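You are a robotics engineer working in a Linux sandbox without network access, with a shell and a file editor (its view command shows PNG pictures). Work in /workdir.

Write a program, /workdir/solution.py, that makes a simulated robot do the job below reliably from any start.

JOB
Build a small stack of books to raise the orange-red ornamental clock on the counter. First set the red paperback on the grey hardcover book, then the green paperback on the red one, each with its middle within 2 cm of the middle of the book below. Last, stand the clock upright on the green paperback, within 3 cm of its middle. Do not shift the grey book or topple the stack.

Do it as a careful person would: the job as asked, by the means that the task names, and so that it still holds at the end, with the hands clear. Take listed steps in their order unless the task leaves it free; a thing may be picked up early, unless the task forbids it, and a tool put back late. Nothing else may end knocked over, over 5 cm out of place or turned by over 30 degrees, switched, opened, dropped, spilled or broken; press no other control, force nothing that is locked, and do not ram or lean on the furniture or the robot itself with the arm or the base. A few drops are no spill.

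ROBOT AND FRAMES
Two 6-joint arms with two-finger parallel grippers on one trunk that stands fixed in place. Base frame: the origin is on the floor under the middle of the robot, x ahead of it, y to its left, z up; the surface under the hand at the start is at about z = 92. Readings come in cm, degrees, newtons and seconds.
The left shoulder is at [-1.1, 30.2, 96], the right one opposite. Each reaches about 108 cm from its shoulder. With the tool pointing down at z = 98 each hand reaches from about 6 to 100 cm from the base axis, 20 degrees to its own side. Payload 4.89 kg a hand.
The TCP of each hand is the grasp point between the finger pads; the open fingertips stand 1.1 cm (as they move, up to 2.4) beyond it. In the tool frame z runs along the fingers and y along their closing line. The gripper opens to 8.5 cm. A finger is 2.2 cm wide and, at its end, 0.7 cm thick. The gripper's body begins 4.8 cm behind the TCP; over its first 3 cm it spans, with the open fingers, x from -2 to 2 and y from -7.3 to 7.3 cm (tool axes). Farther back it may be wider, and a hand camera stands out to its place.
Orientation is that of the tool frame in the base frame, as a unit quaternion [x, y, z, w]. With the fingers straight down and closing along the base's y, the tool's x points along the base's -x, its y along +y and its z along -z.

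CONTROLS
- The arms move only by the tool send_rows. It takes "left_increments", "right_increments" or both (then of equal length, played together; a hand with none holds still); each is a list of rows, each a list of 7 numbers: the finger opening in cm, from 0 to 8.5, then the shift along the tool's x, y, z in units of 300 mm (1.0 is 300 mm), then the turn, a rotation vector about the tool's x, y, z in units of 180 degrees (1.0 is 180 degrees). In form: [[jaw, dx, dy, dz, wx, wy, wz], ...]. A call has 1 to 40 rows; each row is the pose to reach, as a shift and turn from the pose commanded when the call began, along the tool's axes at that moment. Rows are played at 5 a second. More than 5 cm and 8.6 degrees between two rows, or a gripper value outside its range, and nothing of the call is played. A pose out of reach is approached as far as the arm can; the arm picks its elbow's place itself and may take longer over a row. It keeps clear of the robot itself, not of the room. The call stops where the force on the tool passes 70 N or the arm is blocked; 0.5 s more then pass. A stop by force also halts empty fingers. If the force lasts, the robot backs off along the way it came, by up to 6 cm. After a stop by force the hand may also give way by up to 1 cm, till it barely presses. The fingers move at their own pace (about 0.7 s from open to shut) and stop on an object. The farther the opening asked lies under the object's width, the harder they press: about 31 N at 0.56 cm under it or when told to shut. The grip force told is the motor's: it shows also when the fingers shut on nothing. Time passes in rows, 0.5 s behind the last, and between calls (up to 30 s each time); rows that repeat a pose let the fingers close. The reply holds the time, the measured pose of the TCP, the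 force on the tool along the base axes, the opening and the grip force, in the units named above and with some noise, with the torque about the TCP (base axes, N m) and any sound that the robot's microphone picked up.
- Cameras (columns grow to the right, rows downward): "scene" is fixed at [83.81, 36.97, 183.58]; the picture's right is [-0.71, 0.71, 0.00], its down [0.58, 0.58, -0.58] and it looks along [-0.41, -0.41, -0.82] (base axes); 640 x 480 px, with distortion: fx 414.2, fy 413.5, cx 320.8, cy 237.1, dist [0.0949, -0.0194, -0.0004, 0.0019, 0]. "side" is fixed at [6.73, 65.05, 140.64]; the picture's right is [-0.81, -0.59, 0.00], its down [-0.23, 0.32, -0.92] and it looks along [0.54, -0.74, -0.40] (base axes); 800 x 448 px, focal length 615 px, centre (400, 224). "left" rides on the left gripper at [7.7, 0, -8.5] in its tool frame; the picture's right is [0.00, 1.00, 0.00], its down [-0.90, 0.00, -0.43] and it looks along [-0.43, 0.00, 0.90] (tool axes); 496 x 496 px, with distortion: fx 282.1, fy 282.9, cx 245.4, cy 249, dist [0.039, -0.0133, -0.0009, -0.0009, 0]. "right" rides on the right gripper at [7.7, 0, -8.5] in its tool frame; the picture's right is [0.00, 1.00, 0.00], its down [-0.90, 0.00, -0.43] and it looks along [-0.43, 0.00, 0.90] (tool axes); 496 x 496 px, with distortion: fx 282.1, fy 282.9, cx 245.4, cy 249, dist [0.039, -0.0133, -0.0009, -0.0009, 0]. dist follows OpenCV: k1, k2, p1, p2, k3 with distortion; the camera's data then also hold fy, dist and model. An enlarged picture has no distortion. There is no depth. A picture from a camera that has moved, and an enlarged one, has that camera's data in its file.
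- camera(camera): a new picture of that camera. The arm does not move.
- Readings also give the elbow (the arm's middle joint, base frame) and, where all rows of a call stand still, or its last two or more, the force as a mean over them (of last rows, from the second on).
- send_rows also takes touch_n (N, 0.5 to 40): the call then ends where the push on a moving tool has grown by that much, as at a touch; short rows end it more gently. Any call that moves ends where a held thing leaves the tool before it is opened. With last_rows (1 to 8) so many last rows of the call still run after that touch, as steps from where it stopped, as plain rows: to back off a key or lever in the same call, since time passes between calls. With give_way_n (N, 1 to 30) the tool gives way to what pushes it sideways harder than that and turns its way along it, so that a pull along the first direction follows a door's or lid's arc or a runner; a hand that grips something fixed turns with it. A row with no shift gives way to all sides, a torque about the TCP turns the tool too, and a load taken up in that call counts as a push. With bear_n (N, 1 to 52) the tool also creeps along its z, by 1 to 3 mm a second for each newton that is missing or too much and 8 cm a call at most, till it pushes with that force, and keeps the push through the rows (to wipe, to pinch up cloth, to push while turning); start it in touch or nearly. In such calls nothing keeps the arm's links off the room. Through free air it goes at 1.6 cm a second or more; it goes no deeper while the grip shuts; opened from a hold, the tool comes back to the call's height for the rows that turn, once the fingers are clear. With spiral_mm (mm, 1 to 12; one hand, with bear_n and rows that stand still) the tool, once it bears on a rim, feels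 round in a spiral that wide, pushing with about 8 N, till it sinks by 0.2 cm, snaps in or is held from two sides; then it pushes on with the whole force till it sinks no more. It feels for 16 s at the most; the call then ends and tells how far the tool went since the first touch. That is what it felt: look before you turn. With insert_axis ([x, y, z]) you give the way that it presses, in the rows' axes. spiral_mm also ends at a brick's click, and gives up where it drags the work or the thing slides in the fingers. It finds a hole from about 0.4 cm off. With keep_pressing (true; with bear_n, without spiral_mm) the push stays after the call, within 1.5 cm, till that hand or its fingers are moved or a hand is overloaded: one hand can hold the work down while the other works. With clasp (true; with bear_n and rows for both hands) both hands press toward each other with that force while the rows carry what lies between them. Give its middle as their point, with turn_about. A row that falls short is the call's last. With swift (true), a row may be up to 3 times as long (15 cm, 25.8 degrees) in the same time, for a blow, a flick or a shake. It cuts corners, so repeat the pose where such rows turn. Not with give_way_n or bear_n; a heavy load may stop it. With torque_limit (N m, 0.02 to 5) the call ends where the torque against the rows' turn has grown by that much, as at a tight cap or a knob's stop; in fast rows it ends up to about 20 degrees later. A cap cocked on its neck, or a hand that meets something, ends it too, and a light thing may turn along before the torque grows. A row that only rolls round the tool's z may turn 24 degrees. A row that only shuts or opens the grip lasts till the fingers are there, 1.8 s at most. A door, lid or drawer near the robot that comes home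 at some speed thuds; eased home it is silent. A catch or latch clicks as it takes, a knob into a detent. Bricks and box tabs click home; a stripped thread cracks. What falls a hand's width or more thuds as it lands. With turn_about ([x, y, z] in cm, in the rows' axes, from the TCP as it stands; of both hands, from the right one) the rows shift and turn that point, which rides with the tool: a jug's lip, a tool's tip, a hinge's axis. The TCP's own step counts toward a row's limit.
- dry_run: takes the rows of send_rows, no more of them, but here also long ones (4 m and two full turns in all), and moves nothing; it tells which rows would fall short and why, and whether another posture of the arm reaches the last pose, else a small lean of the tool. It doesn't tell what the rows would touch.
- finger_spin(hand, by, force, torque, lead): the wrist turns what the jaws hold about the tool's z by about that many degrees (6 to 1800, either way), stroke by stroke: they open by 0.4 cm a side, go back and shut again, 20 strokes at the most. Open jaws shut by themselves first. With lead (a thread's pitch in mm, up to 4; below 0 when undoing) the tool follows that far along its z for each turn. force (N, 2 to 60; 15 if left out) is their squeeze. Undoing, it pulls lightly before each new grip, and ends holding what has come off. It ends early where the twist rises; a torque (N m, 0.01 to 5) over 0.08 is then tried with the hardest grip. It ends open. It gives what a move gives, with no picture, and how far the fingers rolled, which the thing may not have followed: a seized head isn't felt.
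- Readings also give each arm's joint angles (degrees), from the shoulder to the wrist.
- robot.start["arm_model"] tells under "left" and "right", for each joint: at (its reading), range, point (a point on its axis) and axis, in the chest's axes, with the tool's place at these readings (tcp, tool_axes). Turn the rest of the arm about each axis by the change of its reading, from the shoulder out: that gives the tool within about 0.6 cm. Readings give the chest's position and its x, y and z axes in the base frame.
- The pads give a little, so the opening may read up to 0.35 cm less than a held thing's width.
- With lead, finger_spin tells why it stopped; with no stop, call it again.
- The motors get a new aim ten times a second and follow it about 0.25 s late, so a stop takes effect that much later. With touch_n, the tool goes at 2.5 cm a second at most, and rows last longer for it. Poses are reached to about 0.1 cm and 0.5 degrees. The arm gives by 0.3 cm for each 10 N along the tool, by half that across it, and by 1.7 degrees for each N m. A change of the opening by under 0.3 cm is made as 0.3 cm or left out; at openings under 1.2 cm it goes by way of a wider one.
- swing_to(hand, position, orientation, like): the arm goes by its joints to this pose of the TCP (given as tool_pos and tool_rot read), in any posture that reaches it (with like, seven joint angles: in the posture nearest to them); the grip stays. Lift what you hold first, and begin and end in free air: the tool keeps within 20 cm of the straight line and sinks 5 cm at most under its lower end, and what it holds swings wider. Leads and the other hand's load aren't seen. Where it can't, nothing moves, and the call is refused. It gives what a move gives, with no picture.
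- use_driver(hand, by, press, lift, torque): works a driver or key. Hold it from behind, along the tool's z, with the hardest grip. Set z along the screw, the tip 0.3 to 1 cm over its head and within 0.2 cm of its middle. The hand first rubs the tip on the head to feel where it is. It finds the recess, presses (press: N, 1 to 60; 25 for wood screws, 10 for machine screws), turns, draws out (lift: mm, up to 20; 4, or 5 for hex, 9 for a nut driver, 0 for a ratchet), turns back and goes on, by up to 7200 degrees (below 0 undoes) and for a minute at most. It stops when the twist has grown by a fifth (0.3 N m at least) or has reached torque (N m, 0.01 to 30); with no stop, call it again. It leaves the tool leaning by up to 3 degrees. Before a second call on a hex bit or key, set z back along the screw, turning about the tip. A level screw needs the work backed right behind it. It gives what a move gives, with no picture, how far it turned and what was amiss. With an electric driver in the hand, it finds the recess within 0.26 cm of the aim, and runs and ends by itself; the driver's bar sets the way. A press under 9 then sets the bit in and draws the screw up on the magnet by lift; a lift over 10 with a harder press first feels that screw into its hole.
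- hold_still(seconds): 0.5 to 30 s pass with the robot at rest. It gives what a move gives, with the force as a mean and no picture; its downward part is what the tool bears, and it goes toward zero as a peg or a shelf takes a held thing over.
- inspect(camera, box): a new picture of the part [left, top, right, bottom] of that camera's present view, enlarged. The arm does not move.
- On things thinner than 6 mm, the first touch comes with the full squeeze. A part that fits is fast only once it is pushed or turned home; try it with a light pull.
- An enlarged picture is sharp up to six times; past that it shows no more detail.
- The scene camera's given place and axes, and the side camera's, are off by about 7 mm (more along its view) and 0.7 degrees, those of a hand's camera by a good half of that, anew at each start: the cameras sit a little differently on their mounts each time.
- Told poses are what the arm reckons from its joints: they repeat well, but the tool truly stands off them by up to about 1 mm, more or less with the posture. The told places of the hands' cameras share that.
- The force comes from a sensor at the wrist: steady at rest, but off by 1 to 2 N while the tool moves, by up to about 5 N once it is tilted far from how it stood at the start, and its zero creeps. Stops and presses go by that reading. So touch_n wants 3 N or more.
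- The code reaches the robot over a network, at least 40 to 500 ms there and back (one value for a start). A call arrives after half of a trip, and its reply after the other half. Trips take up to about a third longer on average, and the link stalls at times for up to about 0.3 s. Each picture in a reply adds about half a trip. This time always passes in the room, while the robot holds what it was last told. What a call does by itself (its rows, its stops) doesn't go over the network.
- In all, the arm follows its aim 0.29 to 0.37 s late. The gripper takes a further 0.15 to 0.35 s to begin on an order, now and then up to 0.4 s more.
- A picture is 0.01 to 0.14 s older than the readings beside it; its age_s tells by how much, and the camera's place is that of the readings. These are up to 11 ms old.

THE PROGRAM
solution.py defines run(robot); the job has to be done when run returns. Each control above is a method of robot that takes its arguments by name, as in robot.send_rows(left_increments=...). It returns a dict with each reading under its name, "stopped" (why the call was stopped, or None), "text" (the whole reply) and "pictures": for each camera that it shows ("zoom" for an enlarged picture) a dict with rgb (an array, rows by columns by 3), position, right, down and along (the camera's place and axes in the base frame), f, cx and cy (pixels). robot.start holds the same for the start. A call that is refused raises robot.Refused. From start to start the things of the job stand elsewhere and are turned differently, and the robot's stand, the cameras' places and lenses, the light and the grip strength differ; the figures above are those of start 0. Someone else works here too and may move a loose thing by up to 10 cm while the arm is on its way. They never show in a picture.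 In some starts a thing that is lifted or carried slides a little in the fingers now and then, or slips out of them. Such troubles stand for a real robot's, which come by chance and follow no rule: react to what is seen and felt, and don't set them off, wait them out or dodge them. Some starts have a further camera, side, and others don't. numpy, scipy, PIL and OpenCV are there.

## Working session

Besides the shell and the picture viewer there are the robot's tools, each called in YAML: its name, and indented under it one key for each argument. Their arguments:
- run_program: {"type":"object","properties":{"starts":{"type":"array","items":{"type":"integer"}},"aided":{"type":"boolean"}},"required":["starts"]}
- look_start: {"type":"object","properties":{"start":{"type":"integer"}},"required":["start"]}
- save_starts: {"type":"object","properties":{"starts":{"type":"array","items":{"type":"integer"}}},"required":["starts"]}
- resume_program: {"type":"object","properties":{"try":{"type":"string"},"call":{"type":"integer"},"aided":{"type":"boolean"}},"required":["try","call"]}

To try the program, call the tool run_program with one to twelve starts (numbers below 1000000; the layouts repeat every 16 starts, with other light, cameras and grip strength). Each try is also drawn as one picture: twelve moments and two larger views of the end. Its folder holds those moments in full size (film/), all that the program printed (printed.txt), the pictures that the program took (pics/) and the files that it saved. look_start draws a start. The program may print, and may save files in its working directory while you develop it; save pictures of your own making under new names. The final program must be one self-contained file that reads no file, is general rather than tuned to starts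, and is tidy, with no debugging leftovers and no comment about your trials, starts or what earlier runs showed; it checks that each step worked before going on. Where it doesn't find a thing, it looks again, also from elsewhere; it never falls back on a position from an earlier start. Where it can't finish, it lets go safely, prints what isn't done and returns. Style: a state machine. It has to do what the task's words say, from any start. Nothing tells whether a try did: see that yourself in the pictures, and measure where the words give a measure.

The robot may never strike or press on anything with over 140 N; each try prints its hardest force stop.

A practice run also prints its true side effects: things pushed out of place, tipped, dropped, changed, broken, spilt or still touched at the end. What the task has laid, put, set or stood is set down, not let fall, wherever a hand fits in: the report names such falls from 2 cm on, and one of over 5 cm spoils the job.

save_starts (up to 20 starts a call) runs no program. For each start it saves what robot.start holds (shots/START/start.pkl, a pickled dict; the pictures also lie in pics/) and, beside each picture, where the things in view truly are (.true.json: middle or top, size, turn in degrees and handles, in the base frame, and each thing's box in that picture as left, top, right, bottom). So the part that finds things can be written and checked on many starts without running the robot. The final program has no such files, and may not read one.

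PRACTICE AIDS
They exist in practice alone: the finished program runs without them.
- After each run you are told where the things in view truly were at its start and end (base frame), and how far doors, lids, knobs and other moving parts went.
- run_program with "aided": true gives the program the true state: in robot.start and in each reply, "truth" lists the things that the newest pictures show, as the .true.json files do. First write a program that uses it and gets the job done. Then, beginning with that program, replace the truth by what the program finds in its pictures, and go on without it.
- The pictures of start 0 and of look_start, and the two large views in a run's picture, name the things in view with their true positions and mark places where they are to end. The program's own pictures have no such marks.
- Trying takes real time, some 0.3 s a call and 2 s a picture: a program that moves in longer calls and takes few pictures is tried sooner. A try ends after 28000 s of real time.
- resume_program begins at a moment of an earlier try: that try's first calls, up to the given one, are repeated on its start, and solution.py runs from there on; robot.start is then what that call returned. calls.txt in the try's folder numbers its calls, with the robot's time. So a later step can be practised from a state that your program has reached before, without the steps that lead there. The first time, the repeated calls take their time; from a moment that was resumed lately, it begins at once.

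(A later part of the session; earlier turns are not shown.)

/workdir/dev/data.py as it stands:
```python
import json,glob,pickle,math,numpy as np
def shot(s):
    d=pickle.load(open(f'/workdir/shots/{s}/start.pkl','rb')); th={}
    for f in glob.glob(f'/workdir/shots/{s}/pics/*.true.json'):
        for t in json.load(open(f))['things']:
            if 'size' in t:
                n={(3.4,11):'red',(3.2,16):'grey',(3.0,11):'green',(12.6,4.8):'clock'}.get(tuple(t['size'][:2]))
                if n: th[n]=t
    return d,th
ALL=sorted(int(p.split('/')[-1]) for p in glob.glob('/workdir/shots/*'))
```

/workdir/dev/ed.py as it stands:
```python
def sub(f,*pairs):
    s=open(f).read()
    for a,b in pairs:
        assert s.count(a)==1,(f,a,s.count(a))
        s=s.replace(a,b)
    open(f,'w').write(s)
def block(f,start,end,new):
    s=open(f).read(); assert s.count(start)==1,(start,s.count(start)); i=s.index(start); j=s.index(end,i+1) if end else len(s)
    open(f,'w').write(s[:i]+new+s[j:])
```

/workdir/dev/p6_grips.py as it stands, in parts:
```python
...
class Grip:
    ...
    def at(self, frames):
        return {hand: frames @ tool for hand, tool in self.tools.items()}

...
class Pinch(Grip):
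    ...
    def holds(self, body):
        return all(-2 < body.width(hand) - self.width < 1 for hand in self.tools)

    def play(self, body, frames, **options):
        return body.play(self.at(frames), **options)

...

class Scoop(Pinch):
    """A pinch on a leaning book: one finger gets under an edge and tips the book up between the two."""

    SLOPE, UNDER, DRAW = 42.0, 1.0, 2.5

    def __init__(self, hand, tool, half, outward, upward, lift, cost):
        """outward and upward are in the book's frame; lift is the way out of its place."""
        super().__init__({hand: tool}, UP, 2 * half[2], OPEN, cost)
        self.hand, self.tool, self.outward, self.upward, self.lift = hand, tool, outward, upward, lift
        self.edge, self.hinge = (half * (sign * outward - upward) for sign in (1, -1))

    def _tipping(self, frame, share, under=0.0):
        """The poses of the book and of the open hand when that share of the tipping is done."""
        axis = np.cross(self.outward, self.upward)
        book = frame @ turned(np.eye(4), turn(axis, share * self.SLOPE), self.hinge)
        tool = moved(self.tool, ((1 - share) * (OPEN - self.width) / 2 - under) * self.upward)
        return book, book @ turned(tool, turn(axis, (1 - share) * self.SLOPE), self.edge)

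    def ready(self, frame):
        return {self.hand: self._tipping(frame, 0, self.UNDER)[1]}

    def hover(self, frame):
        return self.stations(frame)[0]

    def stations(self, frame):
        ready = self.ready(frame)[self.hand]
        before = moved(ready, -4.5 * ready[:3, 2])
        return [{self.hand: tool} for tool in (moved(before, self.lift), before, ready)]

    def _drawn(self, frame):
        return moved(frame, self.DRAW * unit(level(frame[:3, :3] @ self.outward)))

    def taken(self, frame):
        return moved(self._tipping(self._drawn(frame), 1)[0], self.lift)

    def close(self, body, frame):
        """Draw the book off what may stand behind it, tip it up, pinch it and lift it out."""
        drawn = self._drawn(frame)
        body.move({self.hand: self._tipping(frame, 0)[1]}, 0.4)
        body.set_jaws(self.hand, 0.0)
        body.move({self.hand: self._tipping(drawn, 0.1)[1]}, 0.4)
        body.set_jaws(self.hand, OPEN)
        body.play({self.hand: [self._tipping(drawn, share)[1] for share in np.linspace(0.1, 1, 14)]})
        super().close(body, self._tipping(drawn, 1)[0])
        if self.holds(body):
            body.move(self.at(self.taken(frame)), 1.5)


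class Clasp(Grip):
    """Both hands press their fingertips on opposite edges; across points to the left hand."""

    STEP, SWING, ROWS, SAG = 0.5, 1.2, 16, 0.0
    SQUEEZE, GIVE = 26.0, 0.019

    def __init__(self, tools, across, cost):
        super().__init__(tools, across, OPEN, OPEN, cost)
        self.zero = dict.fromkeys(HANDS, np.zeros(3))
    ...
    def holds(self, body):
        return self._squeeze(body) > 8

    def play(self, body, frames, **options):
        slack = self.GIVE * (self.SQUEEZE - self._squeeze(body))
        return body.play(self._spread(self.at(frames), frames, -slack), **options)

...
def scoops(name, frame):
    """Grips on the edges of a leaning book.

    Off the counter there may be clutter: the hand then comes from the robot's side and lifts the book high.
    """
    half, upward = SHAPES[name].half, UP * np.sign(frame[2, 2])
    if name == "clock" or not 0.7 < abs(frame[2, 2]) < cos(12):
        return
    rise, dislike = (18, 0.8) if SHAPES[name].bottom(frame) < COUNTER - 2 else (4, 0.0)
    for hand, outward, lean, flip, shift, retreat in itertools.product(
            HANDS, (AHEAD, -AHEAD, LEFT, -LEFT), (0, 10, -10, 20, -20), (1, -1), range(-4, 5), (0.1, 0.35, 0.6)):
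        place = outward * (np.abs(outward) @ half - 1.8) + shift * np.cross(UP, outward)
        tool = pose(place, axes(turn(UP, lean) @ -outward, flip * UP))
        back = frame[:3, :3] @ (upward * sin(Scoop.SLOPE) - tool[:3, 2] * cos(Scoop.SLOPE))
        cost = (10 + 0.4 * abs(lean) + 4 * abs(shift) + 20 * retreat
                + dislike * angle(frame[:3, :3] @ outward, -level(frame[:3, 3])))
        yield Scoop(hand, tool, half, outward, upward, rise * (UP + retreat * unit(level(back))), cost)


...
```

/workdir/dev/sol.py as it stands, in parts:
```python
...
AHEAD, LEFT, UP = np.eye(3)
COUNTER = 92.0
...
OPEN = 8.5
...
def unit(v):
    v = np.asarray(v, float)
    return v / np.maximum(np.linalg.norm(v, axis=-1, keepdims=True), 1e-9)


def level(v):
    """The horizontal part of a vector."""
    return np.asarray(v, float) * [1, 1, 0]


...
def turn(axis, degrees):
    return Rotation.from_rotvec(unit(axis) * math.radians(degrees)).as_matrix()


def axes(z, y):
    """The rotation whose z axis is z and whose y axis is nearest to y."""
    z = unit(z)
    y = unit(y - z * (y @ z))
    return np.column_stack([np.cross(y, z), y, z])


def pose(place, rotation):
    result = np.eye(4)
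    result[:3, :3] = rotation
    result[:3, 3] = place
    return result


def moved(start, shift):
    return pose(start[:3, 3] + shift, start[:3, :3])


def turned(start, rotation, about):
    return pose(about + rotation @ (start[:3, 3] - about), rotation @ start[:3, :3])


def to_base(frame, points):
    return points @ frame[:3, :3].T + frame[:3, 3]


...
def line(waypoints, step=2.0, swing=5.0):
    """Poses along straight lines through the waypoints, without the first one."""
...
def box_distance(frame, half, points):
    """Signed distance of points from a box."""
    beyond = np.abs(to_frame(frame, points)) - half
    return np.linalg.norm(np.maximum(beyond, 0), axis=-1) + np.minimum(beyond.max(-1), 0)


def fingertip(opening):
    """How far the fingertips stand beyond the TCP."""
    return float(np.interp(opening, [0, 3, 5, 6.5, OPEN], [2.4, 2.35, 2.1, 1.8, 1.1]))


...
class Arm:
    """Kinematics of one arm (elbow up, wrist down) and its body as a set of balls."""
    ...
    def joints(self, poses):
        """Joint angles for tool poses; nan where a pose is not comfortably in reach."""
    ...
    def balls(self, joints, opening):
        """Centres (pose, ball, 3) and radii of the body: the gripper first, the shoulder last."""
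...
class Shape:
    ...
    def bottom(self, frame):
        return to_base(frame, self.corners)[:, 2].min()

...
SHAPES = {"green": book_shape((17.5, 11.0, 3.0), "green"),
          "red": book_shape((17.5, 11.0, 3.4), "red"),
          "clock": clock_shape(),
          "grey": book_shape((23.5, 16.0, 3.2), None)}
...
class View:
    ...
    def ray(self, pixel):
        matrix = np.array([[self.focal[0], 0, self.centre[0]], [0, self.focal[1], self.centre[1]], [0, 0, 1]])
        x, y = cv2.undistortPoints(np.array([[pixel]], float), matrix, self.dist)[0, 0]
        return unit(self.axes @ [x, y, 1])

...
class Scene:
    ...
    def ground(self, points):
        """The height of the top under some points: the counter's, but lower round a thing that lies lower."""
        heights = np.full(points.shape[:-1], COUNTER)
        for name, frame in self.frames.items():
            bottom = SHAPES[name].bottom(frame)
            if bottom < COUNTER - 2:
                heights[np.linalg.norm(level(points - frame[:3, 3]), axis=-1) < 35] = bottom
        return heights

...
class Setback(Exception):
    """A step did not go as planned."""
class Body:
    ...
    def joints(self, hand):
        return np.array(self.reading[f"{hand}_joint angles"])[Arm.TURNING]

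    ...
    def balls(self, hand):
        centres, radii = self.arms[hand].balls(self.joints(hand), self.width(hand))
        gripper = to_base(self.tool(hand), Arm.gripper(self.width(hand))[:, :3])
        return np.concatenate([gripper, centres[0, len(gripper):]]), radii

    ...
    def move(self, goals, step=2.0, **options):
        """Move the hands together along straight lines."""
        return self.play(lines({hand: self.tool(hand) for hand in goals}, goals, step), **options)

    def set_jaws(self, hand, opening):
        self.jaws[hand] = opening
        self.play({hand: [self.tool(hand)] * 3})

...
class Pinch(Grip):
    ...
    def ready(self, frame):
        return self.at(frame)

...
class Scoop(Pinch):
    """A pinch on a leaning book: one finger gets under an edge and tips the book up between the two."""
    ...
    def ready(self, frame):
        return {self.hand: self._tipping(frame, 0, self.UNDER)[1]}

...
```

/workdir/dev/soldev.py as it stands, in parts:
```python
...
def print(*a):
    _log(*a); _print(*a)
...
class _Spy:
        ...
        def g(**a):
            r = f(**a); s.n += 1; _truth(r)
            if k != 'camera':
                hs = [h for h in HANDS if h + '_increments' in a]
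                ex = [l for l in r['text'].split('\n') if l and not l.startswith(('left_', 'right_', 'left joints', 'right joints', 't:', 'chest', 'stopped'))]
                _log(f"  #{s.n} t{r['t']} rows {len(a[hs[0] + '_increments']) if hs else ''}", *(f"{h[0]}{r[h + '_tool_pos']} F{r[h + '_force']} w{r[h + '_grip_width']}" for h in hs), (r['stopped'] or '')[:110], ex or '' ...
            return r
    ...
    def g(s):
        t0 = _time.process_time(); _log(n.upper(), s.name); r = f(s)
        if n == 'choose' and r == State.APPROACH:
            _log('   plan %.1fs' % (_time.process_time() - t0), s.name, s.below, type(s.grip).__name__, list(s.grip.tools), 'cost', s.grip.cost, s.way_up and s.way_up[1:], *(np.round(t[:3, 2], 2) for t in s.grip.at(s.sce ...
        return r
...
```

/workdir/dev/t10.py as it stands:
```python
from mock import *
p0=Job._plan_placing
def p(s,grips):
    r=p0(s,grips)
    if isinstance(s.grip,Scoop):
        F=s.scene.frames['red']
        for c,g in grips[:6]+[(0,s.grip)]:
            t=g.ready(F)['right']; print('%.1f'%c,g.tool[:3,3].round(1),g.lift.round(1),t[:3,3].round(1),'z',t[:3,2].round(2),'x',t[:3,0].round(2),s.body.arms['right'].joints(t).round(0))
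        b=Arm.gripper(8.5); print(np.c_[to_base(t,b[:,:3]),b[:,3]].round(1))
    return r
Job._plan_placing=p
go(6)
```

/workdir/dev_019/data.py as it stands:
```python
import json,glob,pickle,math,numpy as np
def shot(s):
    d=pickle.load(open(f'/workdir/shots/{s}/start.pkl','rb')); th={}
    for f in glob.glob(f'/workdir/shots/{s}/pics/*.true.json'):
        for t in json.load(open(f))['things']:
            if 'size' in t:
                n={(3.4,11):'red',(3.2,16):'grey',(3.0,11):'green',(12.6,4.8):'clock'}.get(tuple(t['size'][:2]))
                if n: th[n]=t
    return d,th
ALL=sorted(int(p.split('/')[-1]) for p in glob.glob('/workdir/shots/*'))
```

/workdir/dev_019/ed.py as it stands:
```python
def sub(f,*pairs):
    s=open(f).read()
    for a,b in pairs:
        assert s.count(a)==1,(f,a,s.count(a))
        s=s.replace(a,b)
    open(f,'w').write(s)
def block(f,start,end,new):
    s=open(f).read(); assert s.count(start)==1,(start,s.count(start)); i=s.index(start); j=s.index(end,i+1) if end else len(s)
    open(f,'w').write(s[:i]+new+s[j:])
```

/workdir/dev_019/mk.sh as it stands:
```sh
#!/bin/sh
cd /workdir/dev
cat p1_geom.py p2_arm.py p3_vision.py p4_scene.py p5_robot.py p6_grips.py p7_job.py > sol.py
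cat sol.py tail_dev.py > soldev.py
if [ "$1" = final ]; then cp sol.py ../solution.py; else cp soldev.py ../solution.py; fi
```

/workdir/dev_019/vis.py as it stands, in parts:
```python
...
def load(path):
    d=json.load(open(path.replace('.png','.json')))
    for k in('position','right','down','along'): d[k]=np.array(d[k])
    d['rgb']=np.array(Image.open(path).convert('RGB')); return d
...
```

View /tmp/a.png

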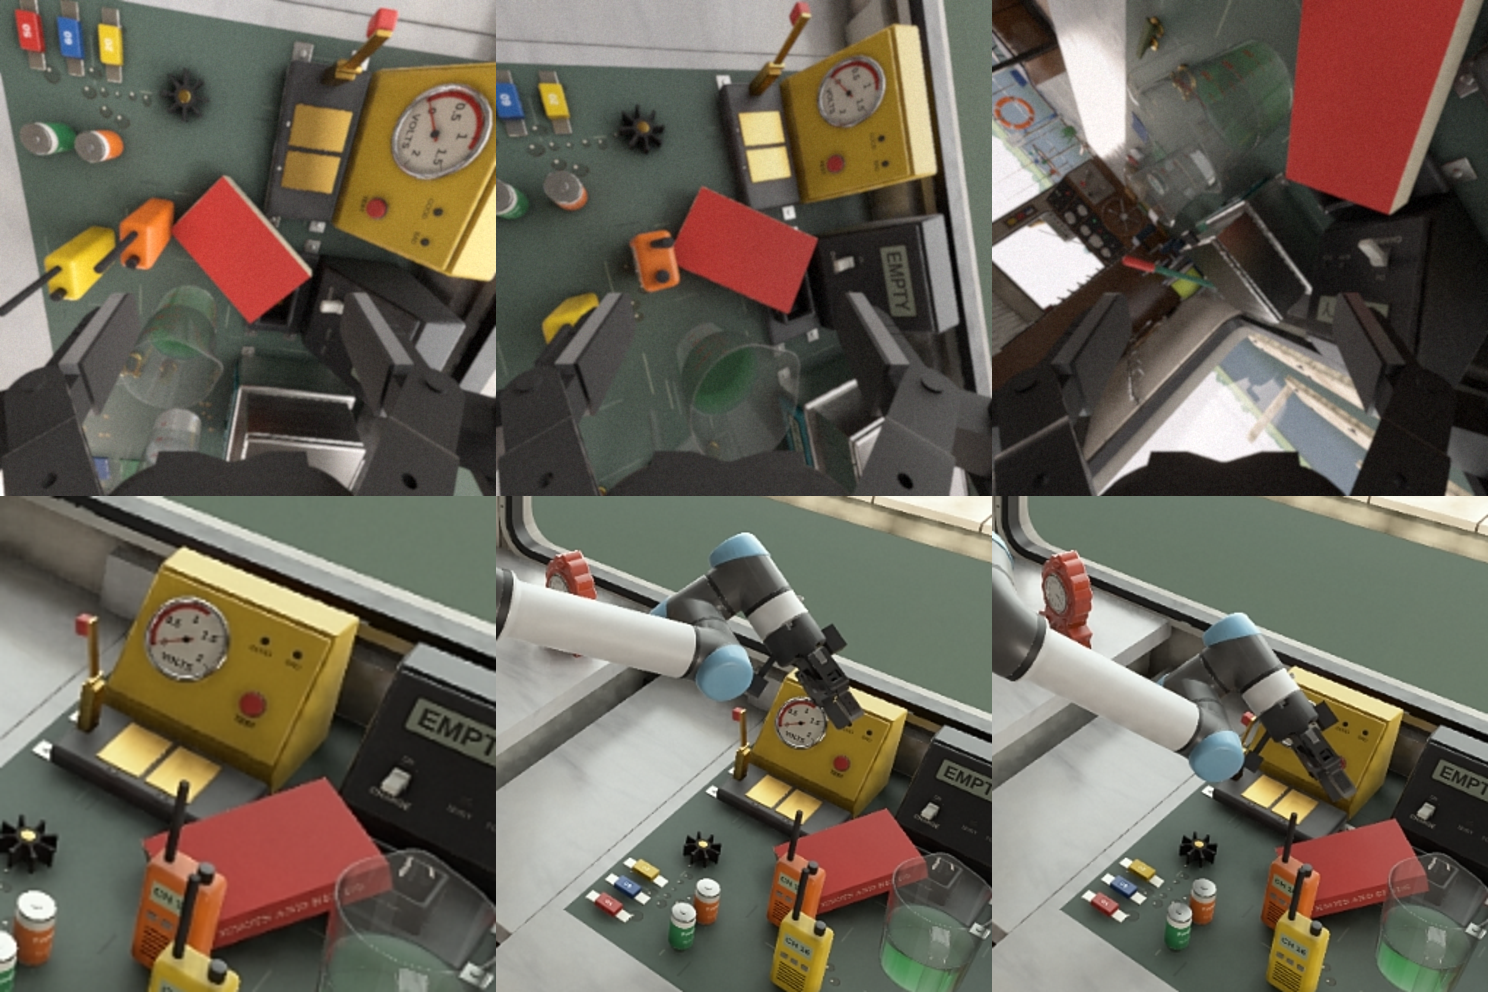

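```bash
cd /workdir/dev && cat > t11.py <<'E'
import vis,numpy as np
from sol import *
from data import shot
P='/workdir/runs/021_start6/pics/'
A,B=vis.load(P+'004_right.png'),vis.load(P+'010_right.png')
def tri(*obs):
    M=np.zeros((3,3)); b=np.zeros(3)
    for d,uv in obs:
        v=vis.ray(d,uv); Q=np.eye(3)-np.outer(v,v); M+=Q; b+=Q@d['position']
    return np.linalg.solve(M,b).round(1)
if __name__=='__main__': print('top front',tri((A,(452,272)),(B,(416,175))),'low front',tri((A,(335,230)),(B,(308,200))),'tip',tri((A,(382,22)),(B,(304,13))),'button',tri((A,(376,208)),(B,(340,163))),'antenna',tri((A,(98,268)),(B,(176,243))))
def clutter(p):
    I=np.eye(3); box=lambda lo,hi:box_distance(pose((np.array(lo)+hi)/2,I),(np.array(hi)-lo)/2,p)
    n=unit([-13,0,8.5])
    return dict(tray=box([64.6,-99,70],[74.7,-78,84.5]),tester=np.maximum(box([74.7,-99,70],[88,-78,99.5]),(p-[74.7,0,86.5])@n),
      arm=box([68.8,-81.8,70],[71,-78.6,97.5]),cradle=box([66,-115,70],[75,-105.4,86]),dock=box([74.7,-125,70],[88,-106,92]),bench=p[...,2]-82,
      radio=box([47.7,-105.5,70],[51.3,-99.4,102]),jug=np.maximum(np.hypot(p[...,0]-53.5,p[...,1]+119)-6,p[...,2]-96.5))
if __name__=='__main__':
  d,_=shot(6); arm=Arm('right',d); print(arm.upper,arm.fore,arm.wrist,arm.tool,arm.offset)
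  F=pose([62.2,-104.3,86.4],turn(UP,142)@turn(LEFT,19)); half=SHAPES['red'].half; out=-LEFT
  for slope in (42,48,54):
   for lean in (10,0,-10,-20,-30):
    for flip in (1,-1):
      Scoop.SLOPE=slope; depth={42:1.8,48:1.1,54:0.4}[slope]
      tool=pose(out*(5.5-depth)+[-2.5,0,0],axes(turn(UP,-lean)@-out,flip*UP)); g=Scoop('right',tool,half,out,UP,UP,0)
      t=g.ready(F)['right']; q=arm.joints(t)
      if np.isnan(q).any(): print(slope,lean,flip,'unreachable'); continue
      c,r=arm.balls(q,8.5); D={k:(v-r) for k,v in clutter(c[0]).items()}
      print(slope,lean,flip,t[:3,2].round(2),'elbow %.0f yaw %.0f'%(q[0,2],q[0,4]),'low wrist %.0f'%(c[0,21:41,2]-r[21:41]).min(),*[f'{k} {v.min():.1f}#{v.argmin()}' for k,v in D.items() if v.min()<3])
E
python3 t11.py
```

```text
top front [ 83.3 -98.7  97.2] low front [ 74.1 -98.9  86.4] tip [ 69.4 -79.7  97.1] button [ 76.7 -94.6  91. ] antenna [  49.7 -100.4  102.1]
42.50500969872535 39.199808645931434 10.002101999999999 24.206007 13.393421000000002
42 10 1 unreachable
42 10 -1 [-0.41 -0.61 -0.68] elbow 52 yaw 136 low wrist 92 tray -0.5#14 tester 1.4#15 arm -0.2#27 cradle 1.6#6 bench 0.5#9
42 0 1 unreachable
42 0 -1 [-0.29 -0.72 -0.63] elbow 62 yaw 136 low wrist 92 tray -0.8#14 tester 2.0#15 arm -1.4#26 cradle 1.6#6 bench 0.4#9
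42 -10 1 [-0.15 -0.81 -0.57] elbow 69 yaw 133 low wrist 89 tray -1.1#12 tester 3.0#13 arm -1.4#26 cradle 1.6#3 bench 0.4#0
42 -10 -1 [-0.15 -0.81 -0.57] elbow 69 yaw 133 low wrist 89 tray -1.1#14 tester 3.0#15 arm -1.4#26 cradle 1.6#6 bench 0.4#9
42 -20 1 [-0.01 -0.88 -0.48] elbow 74 yaw 129 low wrist 86 tray -1.5#12 arm -0.7#25 cradle 1.7#3 bench 0.4#0
42 -20 -1 [-0.01 -0.88 -0.48] elbow 74 yaw 129 low wrist 86 tray -1.5#14 arm -0.7#25 cradle 1.7#6 bench 0.4#9
42 -30 1 [ 0.12 -0.91 -0.39] elbow 77 yaw 122 low wrist 82 tray -1.9#12 arm 2.2#25 cradle 1.7#3 bench 0.1#27
42 -30 -1 [ 0.12 -0.91 -0.39] elbow 77 yaw 122 low wrist 82 tray -1.9#14 arm 2.2#25 cradle 1.7#6 bench 0.1#27
48 10 1 unreachable
48 10 -1 [-0.35 -0.56 -0.75] elbow 54 yaw 130 low wrist 93 tray 0.2#14 tester 2.1#15 arm 1.7#28 cradle 2.3#6 bench 0.9#9
48 0 1 unreachable
48 0 -1 [-0.22 -0.68 -0.7 ] elbow 64 yaw 129 low wrist 93 tray 0.0#14 tester 2.7#15 arm 0.6#28 cradle 2.3#6 bench 0.9#9
48 -10 1 [-0.09 -0.77 -0.64] elbow 72 yaw 127 low wrist 91 tray -0.3#12 arm 0.2#26 cradle 2.3#3 bench 0.8#0
48 -10 -1 [-0.09 -0.77 -0.64] elbow 72 yaw 127 low wrist 91 tray -0.3#14 arm 0.2#26 cradle 2.3#6 bench 0.8#9
48 -20 1 [ 0.05 -0.83 -0.55] elbow 77 yaw 123 low wrist 88 tray -0.6#12 arm 1.3#25 cradle 2.3#3 bench 0.8#0
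48 -20 -1 [ 0.05 -0.83 -0.55] elbow 77 yaw 123 low wrist 88 tray -0.6#14 arm 1.3#25 cradle 2.3#6 bench 0.8#9
48 -30 1 [ 0.18 -0.88 -0.45] elbow 80 yaw 117 low wrist 84 tray -1.1#12 cradle 2.4#3 bench 0.8#0
48 -30 -1 [ 0.18 -0.88 -0.45] elbow 80 yaw 117 low wrist 84 tray -1.1#14 cradle 2.4#6 bench 0.8#9
54 10 1 unreachable
54 10 -1 [-0.28 -0.51 -0.81] elbow 55 yaw 124 low wrist 94 tray 1.1#14 tester 2.4#14 cradle 2.9#6 bench 1.5#9 radio 2.8#31
54 0 1 [-0.15 -0.63 -0.76] elbow 66 yaw 123 low wrist 94 tray 0.9#12 tester 2.9#12 arm 2.7#28 cradle 2.9#3 bench 1.4#0
54 0 -1 [-0.15 -0.63 -0.76] elbow 66 yaw 123 low wrist 94 tray 0.9#14 tester 2.9#14 arm 2.7#28 cradle 2.9#6 bench 1.4#9
54 -10 1 [-0.02 -0.72 -0.7 ] elbow 73 yaw 121 low wrist 93 tray 0.6#12 arm 2.4#26 cradle 2.9#3 bench 1.4#0
54 -10 -1 [-0.02 -0.72 -0.7 ] elbow 73 yaw 121 low wrist 93 tray 0.6#14 arm 2.4#26 cradle 2.9#6 bench 1.4#9
54 -20 1 [ 0.11 -0.79 -0.61] elbow 79 yaw 117 low wrist 90 tray 0.3#12 cradle 2.9#3 bench 1.4#0
54 -20 -1 [ 0.11 -0.79 -0.61] elbow 79 yaw 117 low wrist 90 tray 0.3#14 cradle 2.9#6 bench 1.4#9
54 -30 1 [ 0.24 -0.83 -0.5 ] elbow 82 yaw 112 low wrist 86 tray -0.2#12 cradle 3.0#3 bench 1.4#0
54 -30 -1 [ 0.24 -0.83 -0.5 ] elbow 82 yaw 112 low wrist 86 tray -0.2#14 cradle 3.0#6 bench 1.4#9
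```

```bash
cd /workdir/dev && python3 - <<'E'
from ed import *
block('p6_grips.py','class Scoop(Pinch):','class Clasp(','''class Scoop(Pinch):
    """A pinch on a leaning book: one finger hooks under an edge and tips the book up between the two."""

    SLOPE, HOOK, DRAW = 54.0, 1.7, 3.2

    def __init__(self, hand, tool, half, outward, upward, lift, cost):
        """outward and upward are in the book's frame; lift is the way out of its place."""
        super().__init__({hand: tool}, UP, 2 * half[2], OPEN, cost)
        self.hand, self.outward, self.upward, self.lift = hand, outward, upward, lift
        self.edge, self.hinge = (half * (sign * outward - upward) for sign in (1, -1))
        self.axis = np.cross(outward, upward)
        depth = (self.edge - tool[:3, 3]) @ outward + fingertip(OPEN)
        self.hooked = moved(tool, (depth - self.HOOK) * outward + (OPEN - self.width) / 2 * upward)

    def _tipped(self, frame, degrees):
        return frame @ turned(np.eye(4), turn(self.axis, degrees), self.hinge)

    def _hook(self, frame, degrees=0.0, outward=0.0, upward=0.0):
        """The open hand's pose with its lower finger under the edge of the book, tipped by degrees."""
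        tool = turned(self.hooked, turn(self.axis, self.SLOPE - degrees), self.edge)
        return {self.hand: self._tipped(frame, degrees) @ moved(tool, outward * self.outward + upward * self.upward)}

    def _drawn(self, frame):
        return moved(frame, self.DRAW * unit(level(frame[:3, :3] @ self.outward)))

    def ready(self, frame):
        return self._hook(frame, outward=1.7, upward=1.0)

    def hover(self, frame):
        return self.stations(frame)[0]

    def stations(self, frame):
        before = self._hook(frame, outward=1.7, upward=5.0)
        return [{self.hand: moved(before[self.hand], self.lift)}, before, self.ready(frame)]

    def taken(self, frame):
        return moved(self._tipped(self._drawn(frame), self.SLOPE), self.lift)

    def close(self, body, frame):
        """Feel for the cover, draw the book off what may stand behind it, tip it up, pinch it and lift it out."""
        body.move(self._hook(frame, outward=1.7, upward=-1.4), 0.2, touch_n=4)
        normal = frame[:3, :3] @ self.upward
        error = (body.tool(self.hand)[:3, 3] - self._hook(frame, upward=-0.3)[self.hand][:3, 3]) @ normal
        frame = moved(frame, error * normal)
        drawn = self._drawn(frame)
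        self._pass(body, [self._hook(frame, outward=1.7, upward=0.1), self._hook(frame)])
        body.set_jaws(self.hand, 0.0)
        self._pass(body, [self._hook(drawn, 3)])
        body.set_jaws(self.hand, OPEN)
        tipped = self._tipped(drawn, self.SLOPE)
        self._pass(body, [self._hook(drawn, degrees) for degrees in range(6, 43, 6)] + [self.at(tipped)])
        super().close(body, tipped)
        if self.holds(body):
            body.move(self.at(self.taken(frame)), 1.5)

    def _pass(self, body, stations):
        path = line([body.tool(self.hand)] + [station[self.hand] for station in stations], 0.4)
        if body.play({self.hand: path}):
            raise Setback("the hand was stopped while it tipped a book up")


''')
sub('p6_grips.py',('place = outward * (np.abs(outward) @ half - 1.8) + shift','place = outward * (np.abs(outward) @ half - 3.6) + shift'))
E
./mk.sh; sed -i 's/^        b=Arm.gripper.*/        from t11 import clutter\n        for st in s.grip.stations(F)+[s.grip._hook(F,0,1.7,-.3),s.grip._hook(F),s.grip._hook(s.grip._drawn(F),3),s.grip._hook(s.grip._drawn(F),20),s.grip._hook(s.grip._drawn(F),42),s.grip.at(s.grip._tipped(s.grip._drawn(F),54))]:\n            a=s.body.arms["right"]; c,rr=a.balls(a.joints(st["right"]),8.5); print(st["right"][:3,3].round(1),*[f"{k} {(v-rr).min():.1f}#{(v-rr).argmin()}" for k,v in clutter(c[0]).items() if (v-rr).min()<3])/' t10.py; python3 t10.py | cut -c1-150
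```

```text
Traceback (most recent call last):
  File "/workdir/dev/t10.py", line 14, in <module>
    go(6)
    ~~^^^
  File "/workdir/dev/mock.py", line 50, in go
    t=time.time(); j.run(); print(s,'rows',m.rows,'calls',m.calls,f'{time.time()-t:.1f}s',flush=True)
                   ~~~~~^^
  File "/workdir/dev/sol.py", line 1416, in run
    state = getattr(self, state.name.lower())()
  File "/workdir/dev/sol.py", line 1453, in choose
    if not (self._plan_carry() or self._plan_slide()):
            ~~~~~~~~~~~~~~~~^^
  File "/workdir/dev/mock.py", line 45, in plan
    t=time.time(); ok=p0()
                      ~~^^
  File "/workdir/dev/sol.py", line 1641, in _plan_carry
    return self._plan_placing(self._usable(grips, frame)[:16])
           ~~~~~~~~~~~~~~~~~~^^^^^^^^^^^^^^^^^^^^^^^^^^^^^^^^^
  File "/workdir/dev/t10.py", line 8, in p
    t=g.ready(F)['right']; print('%.1f'%c,g.tool[:3,3].round(1),g.lift.round(1),t[:3,3].round(1),'z',t[:3,2].round(2),'x',t[:3,0].round(2),s.body.arms['right'].joints(t).round(0))
                                          ^^^^^^
AttributeError: 'Scoop' object has no attribute 'tool'. Did you mean: 'tools'?
```

```bash
cd /workdir/dev && sed -i 's/g.tool\[:3,3\]/g.tools["right"][:3,3]/' t10.py; python3 t10.py | cut -c1-150
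```

```text
69.0 [0.  1.9 0. ] [ 0.4  1.7 18. ] [  64.  -101.4   87.6] z [-0.15 -0.63 -0.76] x [-0.75  0.58 -0.33] [[-46.  50.  73. 147. 123.  -9.]]
73.0 [1.  1.9 0. ] [ 0.4  1.7 18. ] [  63.2 -100.8   87.3] z [-0.15 -0.63 -0.76] x [-0.75  0.58 -0.33] [[-46.  49.  75. 148. 123.  -9.]]
73.0 [-1.   1.9  0. ] [ 0.4  1.7 18. ] [  64.7 -101.9   88. ] z [-0.15 -0.63 -0.76] x [-0.75  0.58 -0.33] [[-46.  51.  70. 145. 123.  -9.]]
73.0 [0.  1.9 0. ] [ 0.7  1.7 18. ] [  64.  -101.4   87.6] z [-0.28 -0.51 -0.81] x [-0.71  0.68 -0.19] [[-46.  52.  63. 127. 124.  -2.]]
73.4 [0.  1.9 0. ] [ 0.2  1.8 18. ] [  64.  -101.4   87.6] z [-0.02 -0.72 -0.7 ] x [-0.76  0.46 -0.45] [[-46.  50.  80. 165. 121. -16.]]
74.0 [0.  1.9 0. ] [ 1.5  6.1 18. ] [  64.  -101.4   87.6] z [-0.15 -0.63 -0.76] x [-0.75  0.58 -0.33] [[-46.  50.  73. 147. 123.  -9.]]
0.0 [0.  1.9 0. ] [ 0.4  1.7 18. ] [  64.  -101.4   87.6] z [-0.15 -0.63 -0.76] x [-0.75  0.58 -0.33] [[-46.  50.  73. 147. 123.  -9.]]
[ 63.4 -98.8 109.4]
[  62.9 -100.5   91.4]
[  64.  -101.4   87.6] tray -0.6#9 bench 1.9#9
[  64.3 -101.6   86.4] tray -0.9#10 arm 2.6#26 bench 0.7#9
[  63.2 -102.9   86.7] tray 0.3#10 bench 1.0#9
[  65.  -100.3   87.2] tray -1.0#9 arm 2.9#26 bench 1.5#9
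[  63.8 -100.1   90.3] tray 2.0#9
[  61.5 -101.1   93.7]
[  61.3 -102.7   91.4]
  plan 3.1s red grey Scoop ['right'] cost 67.04801500414669 (0, -1) [-0.62 -0.79 -0.  ] land [ 0.   -0.82 -0.57]
  plan 0.3s green red Clasp ['left', 'right'] cost 4.009137594713567 (0, 1) [-0.02 -0.5  -0.87] [ 0.01  0.34 -0.94] land [ 0.   -0.5  -0.87] [-0.    0
  plan 0.3s clock green Pinch ['right'] cost 0.0 (47, 1) [ 0.  0. -1.] land [ 0.  0. -1.]
done: the red paperback is on the grey hardcover, 0.0 cm from its middle
done: the green paperback is on the red paperback, 0.0 cm from its middle
done: the clock is on the green paperback, 0.0 cm from its middle
6 rows 701 calls 55 5.9s
```

```bash
cd /workdir/dev && python3 - <<'E'
from ed import *
sub('p6_grips.py',
('''        cost = (10 + 0.4 * abs(lean) + 4 * abs(shift) + 20 * retreat
''','''        room = to_base(frame, place - half[2] * upward)[2] - bottom
        cost = (10 + 0.4 * abs(lean) + 4 * abs(shift) + 20 * retreat + 25 * max(0.0, 3.8 - room)
'''),
('''    rise, dislike = (18, 0.8) if SHAPES[name].bottom(frame) < COUNTER - 2 else (4, 0.0)
''','''    bottom = SHAPES[name].bottom(frame)
    rise, dislike = (18, 0.8) if bottom < COUNTER - 2 else (4, 0.0)
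'''),
('self._hook(drawn, 3)]','self._hook(drawn, 6)]'),('range(6, 43, 6)','range(12, 43, 6)'))
E
./mk.sh; sed -i 's/_drawn(F),3)/_drawn(F),6)/' t10.py;  python3 t10.py | cut -c1-150 | sed -n '1,2p;8,16p'
```

```text
81.0 [-3.   1.9  0. ] [ 0.4  1.7 18. ] [  66.2 -103.1   88.6] z [-0.15 -0.63 -0.76] x [-0.75  0.58 -0.33] [[-46.  53.  65. 142. 123.  -8.]]
84.5 [-2.   1.9  0. ] [ 0.4  1.7 18. ] [  65.5 -102.5   88.3] z [-0.15 -0.63 -0.76] x [-0.75  0.58 -0.33] [[-46.  52.  68. 144. 123.  -9.]]
[  65.6 -100.5  110.4]
[  65.2 -102.3   92.4]
[  66.2 -103.1   88.6] tray 1.4#9 tester 2.9#14 bench 2.9#9
[  66.5 -103.4   87.4] tray 0.9#10 tester 2.1#14 arm 2.3#28 bench 1.7#9
[  65.4 -104.6   87.7] tray 1.5#14 cradle 1.9#6 bench 2.0#9 radio 2.4#31
[  67.  -101.9   88.8] tray 0.7#9 tester 2.3#14
[  66.  -101.9   91.2]
[  63.7 -102.9   94.6]
[  63.5 -104.5   92.4]
```

run_program:
  starts: [6]
  aided: true

```text
start 6: the program ran to its end; ended at 595 s after 272 calls; force stops 0; side effects: none; picture: runs/022_start6/film.png
truly, at the start (base frame, cm): paperback middle [62.2, -104.3, 86.4], turned 142.0 degrees; book middle [48.7, -4.0, 93.6], turned -180.0 degrees; paperback middle [58.7, 18.0, 93.5], turned 178.0 degrees; ceramic clock middle [74.6, -40.8, 101.3], turned -108.0 degrees
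truly, at the end (base frame, cm): paperback middle [57.7, -105.4, 84.3], turned -180.0 degrees; book middle [48.7, -4.0, 93.6], turned -180.0 degrees; paperback middle [58.7, 18.0, 93.5], turned 178.0 degrees; ceramic clock middle [74.6, -40.8, 101.3], turned -108.0 degrees; orange handheld radio middle [46.6, -102.4, 92.0], turned -111.0 degrees; yellow handheld radio middle [41.1, -108.0, 92.0], turned -90.0 degrees; orange flashlight cell middle [43.0, -93.0, 84.9], turned 0.0 degrees; jug of green brass cleaning solution middle [52.1, -120.9, 89.2], turned -166.0 degrees; green flashlight cell middle [37.0, -93.0, 84.9], turned 0.0 degrees; rubber pump impeller middle [53.0, -86.0, 83.1], turned 0.0 degrees; tester plus contact arm middle [70.0, -80.6, 95.4], turned to 100.0 degrees (shut 0.0, open 100.0); charging dock switch middle [75.7, -109.5, 90.2], turned to -25.0 degrees (shut -25.0, open 25.0); tester button middle [77.3, -95.0, 90.4], slid to -0.0 (shut 0.0, open 0.3); yellow fuse middle [44.0, -82.0, 82.5], turned 90.0 degrees; blue fuse middle [39.5, -82.0, 82.5], turned 90.0 degrees; red fuse middle [35.0, -82.0, 82.5], turned 90.0 degrees
truly, parts that move: tester plus contact arm turns from 0 (shut) to 100 (open) degrees: 100 at the start, 100 to 100 on the way, 100 at the end; tester button slides from 0 (shut) to 3 (open) mm: -0 at the start, -0 to -0 on the way, -0 at the end; charging dock switch turns from -25 (shut) to 25 (open) degrees: -25 at the start, -25 to -25 on the way, -25 at the end; ultrasonic cleaner lid turns from 0 (shut) to 100 (open) degrees: -0 at the start, -0 to -0 on the way, -0 at the end; detergent drawer slides from 0 (shut) to 150 (open) mm: 0 at the start, 0 to 0 on the way, 0 at the end; wash temperature dial turns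 from -60 (shut) to 60 (open) degrees: -60 at the start, -60 to -60 on the way, -60 at the end
GRASP: the grip missed the red paperback
GRASP: the hand was stopped while it tipped a book up
GRASP: the grip missed the red paperback
CHOOSE: no grip on the red paperback is in reach and clear
CHOOSE: no grip on the red paperback is in reach and clear
CHOOSE: no grip on the red paperback is in reach and clear
CHOOSE: no grip on the red paperback is in reach and clear
CHOOSE: no grip on the red paperback is in reach and clear
CHOOSE: no grip on the red paperback is in reach and clear
CHOOSE: no grip on the red paperback is in reach and clear
CHOOSE: no grip on the red paperback is in reach and clear
CHOOSE: no grip on the red paperback is in reach and clear
not done: the red paperback is not on the middle of the grey hardcover
not done: the green paperback is not on the middle of the red paperback
not done: the clock is not on the middle of the green paperback
```

```bash
cd /workdir/runs && sed -n 12,75p 022_start6/log.txt | sed -E 's/green \([^|]*\| //; s/\| clock.*//' | cut -c1-200 | grep -v -E "^(LOOK|CHOOSE|EXAMINE)"; sed -n 1,34p 022_start6/calls.txt | tail -20 | cut -c1-140
```

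```text
   plan 3.3s red grey Scoop ['right'] cost 79.3178765796529 (0, 1) [-0.62 -0.78 -0.  ]
APPROACH red
  #11 t33.6 rows 18 l[48.62, 18.63, 116.76] F[-0.8, -1.3, 0.8] w8.53  
  #12 t38.8 rows 17 r[65.1, -100.18, 110.69] F[-0.9, 0.1, 0.3] w8.53  
  see3 #16 3.2s red (61.5 -104.0 86.5) s19 q0.90/273 d0.55 e(-0.7 0.3 0.1) 
GRASP red
  #17 t44.4 rows 1 r[64.88, -100.34, 110.48] F[-0.9, 0.5, 0.6] w8.53  
  #18 t52.7 rows 37 r[64.54, -102.05, 92.55] F[-0.5, 0.9, 1.1] w8.53  
  #19 t55.4 rows 9 r[65.52, -102.91, 88.75] F[-0.9, 0.8, 0.8] w8.53  
  #20 t58.3 rows 13 r[65.91, -103.21, 87.34] F[0.2, -2.5, 2.0] w8.5 stopped in row 11 (right hand): the force on the tool changed by as much as was asked; the commanded pose now  
  #21 t60.6 rows 7 r[64.79, -104.31, 87.61] F[-0.4, 0.8, 0.4] w8.53  
  #22 t62.9 rows 3 r[64.89, -104.14, 88.46] F[-1.6, 5.6, 13.5] w6.34  
  #23 t66.0 rows 8 r[66.07, -102.08, 88.75] F[-7.0, -4.2, 14.6] w6.12  
  #24 t68.1 rows 3 r[66.33, -101.86, 87.93] F[-0.5, -0.5, 2.7] w8.57  
  #25 t74.4 rows 27 r[62.96, -104.13, 92.44] F[-1.3, 2.5, 3.2] w8.57  
  #26 t76.9 rows 3 r[62.88, -104.18, 92.28] F[-0.9, 0.6, 0.6] w0.0  
GRASP: the grip missed the red paperback
RECOVER red
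  #27 t79.2 rows 3 r[62.87, -104.19, 92.35] F[-0.8, 0.7, 2.2] w8.5  
  #28 t81.5 rows 7 r[63.54, -101.9, 98.9] F[-0.6, 0.5, 0.3] w8.5  
  see4 #32 2.9s red (61.1 -103.7 86.4) s18 q0.90/273 d0.52 e(-0.5 -0.1 0.1) 
WITHDRAW red
  #33 t93.5 rows 34 r[47.15, -24.44, 118.68] F[1.3, -1.0, -1.3] w8.5  
  see5 #37 2.3s red (61.1 -103.7 86.4) s18 q0.87/202 d1.80 e(-0.5 -0.1 0.1) 
  #38 t102.9 rows 20 r[61.77, -94.54, 113.54] F[0.1, -0.1, -0.2] w8.5  
  see6 #42 4.3s red (61.1 -103.5 86.4) s18 q0.90/284 d0.61 e(-0.5 0.1 0.1) 
  #43 t111.2 rows 9 r[51.98, -103.07, 113.59] F[-0.1, -0.5, -0.4] w8.5  
  see7 #47 3.1s red (61.0 -103.5 86.4) s18 q0.90/294 d0.63 e(-0.6 0.1 0.1) 
   plan 3.3s red grey Scoop ['right'] cost 83.86598606575144 (0, -1) [-0.64 -0.77 -0.  ]
APPROACH red
  #48 t121.3 rows 7 l[48.22, 30.57, 125.12] F[-0.3, -1.7, 1.1] w8.53  
  #49 t125.2 rows 15 r[64.59, -99.86, 110.49] F[-0.9, 0.5, 0.5] w8.5  
  see8 #53 2.6s red (60.9 -103.4 86.4) s18 q0.90/279 d0.55 e(-0.7 0.2 0.1) 
GRASP red
  #54 t131.1 rows 1 r[64.51, -99.94, 110.42] F[-0.8, 0.5, 0.9] w8.5  
  #55 t139.4 rows 37 r[64.0, -101.6, 92.33] F[-0.6, 0.4, 1.1] w8.5  
  #56 t141.9 rows 8 r[64.95, -102.4, 88.59] F[-0.7, 0.1, 0.9] w8.5  
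  #57 t144.0 rows 13 r[65.11, -102.6, 87.94] F[-0.1, -1.3, 2.1] w8.5 stopped in row 7 (right hand): the force on the tool changed by as much as was asked; the commanded pose now l 
  #58 t146.3 rows 7 r[64.0, -103.67, 88.16] F[0.3, 1.2, -0.7] w8.53  
  #59 t148.9 rows 3 r[64.21, -103.26, 90.09] F[-0.4, 4.6, 8.7] w1.08 stopped in row 3 (right hand): the held thing left the tool; the commanded pose is now the measured one 
  #60 t150.7 rows 7 r[64.75, -102.43, 90.03] F[-0.8, -0.4, 1.5] w0.0 stopped in row 5 (right hand): the held thing left the tool; the commanded pose is now the measured one 
GRASP: the hand was stopped while it tipped a book up
RECOVER red
  #61 t153.4 rows 3 r[64.85, -102.49, 89.93] F[-0.5, 0.2, 0.8] w8.53  
  #62 t155.8 rows 7 r[65.55, -100.14, 96.49] F[-0.9, 0.4, 0.2] w8.53  
  see9 #66 3.0s red (57.8 -107.4 86.3) s17 q0.84/286 d0.50 e(-0.6 0.0 -0.0) 
WITHDRAW red
  #67 t162.4 rows 7 l[48.5, 17.05, 116.74] F[-0.6, -1.0, 1.3] w8.53  
  #68 t170.1 rows 34 r[47.05, -24.72, 118.92] F[0.7, -1.1, -0.8] w8.53  
  see10 #72 2.1s red (57.8 -107.4 86.3) s17 q0.80/214 d2.17 e(-0.6 0.0 -0.0) 
  #73 t181.1 rows 33 r[58.95, -98.4, 113.32] F[0.1, 0.4, 0.0] w8.53  
15 39.6 s camera
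16 39.9 s camera
17 44.4 s send_rows
18 52.7 s send_rows
19 55.4 s send_rows
20 58.3 s send_rows
21 60.6 s send_rows
22 62.9 s send_rows
23 66.0 s send_rows
24 68.1 s send_rows
25 74.4 s send_rows
26 76.9 s send_rows
27 79.2 s send_rows
28 81.5 s send_rows
29 81.6 s camera
30 82.0 s camera
31 82.3 s camera
32 82.7 s camera
33 93.5 s send_rows
34 93.7 s camera
```

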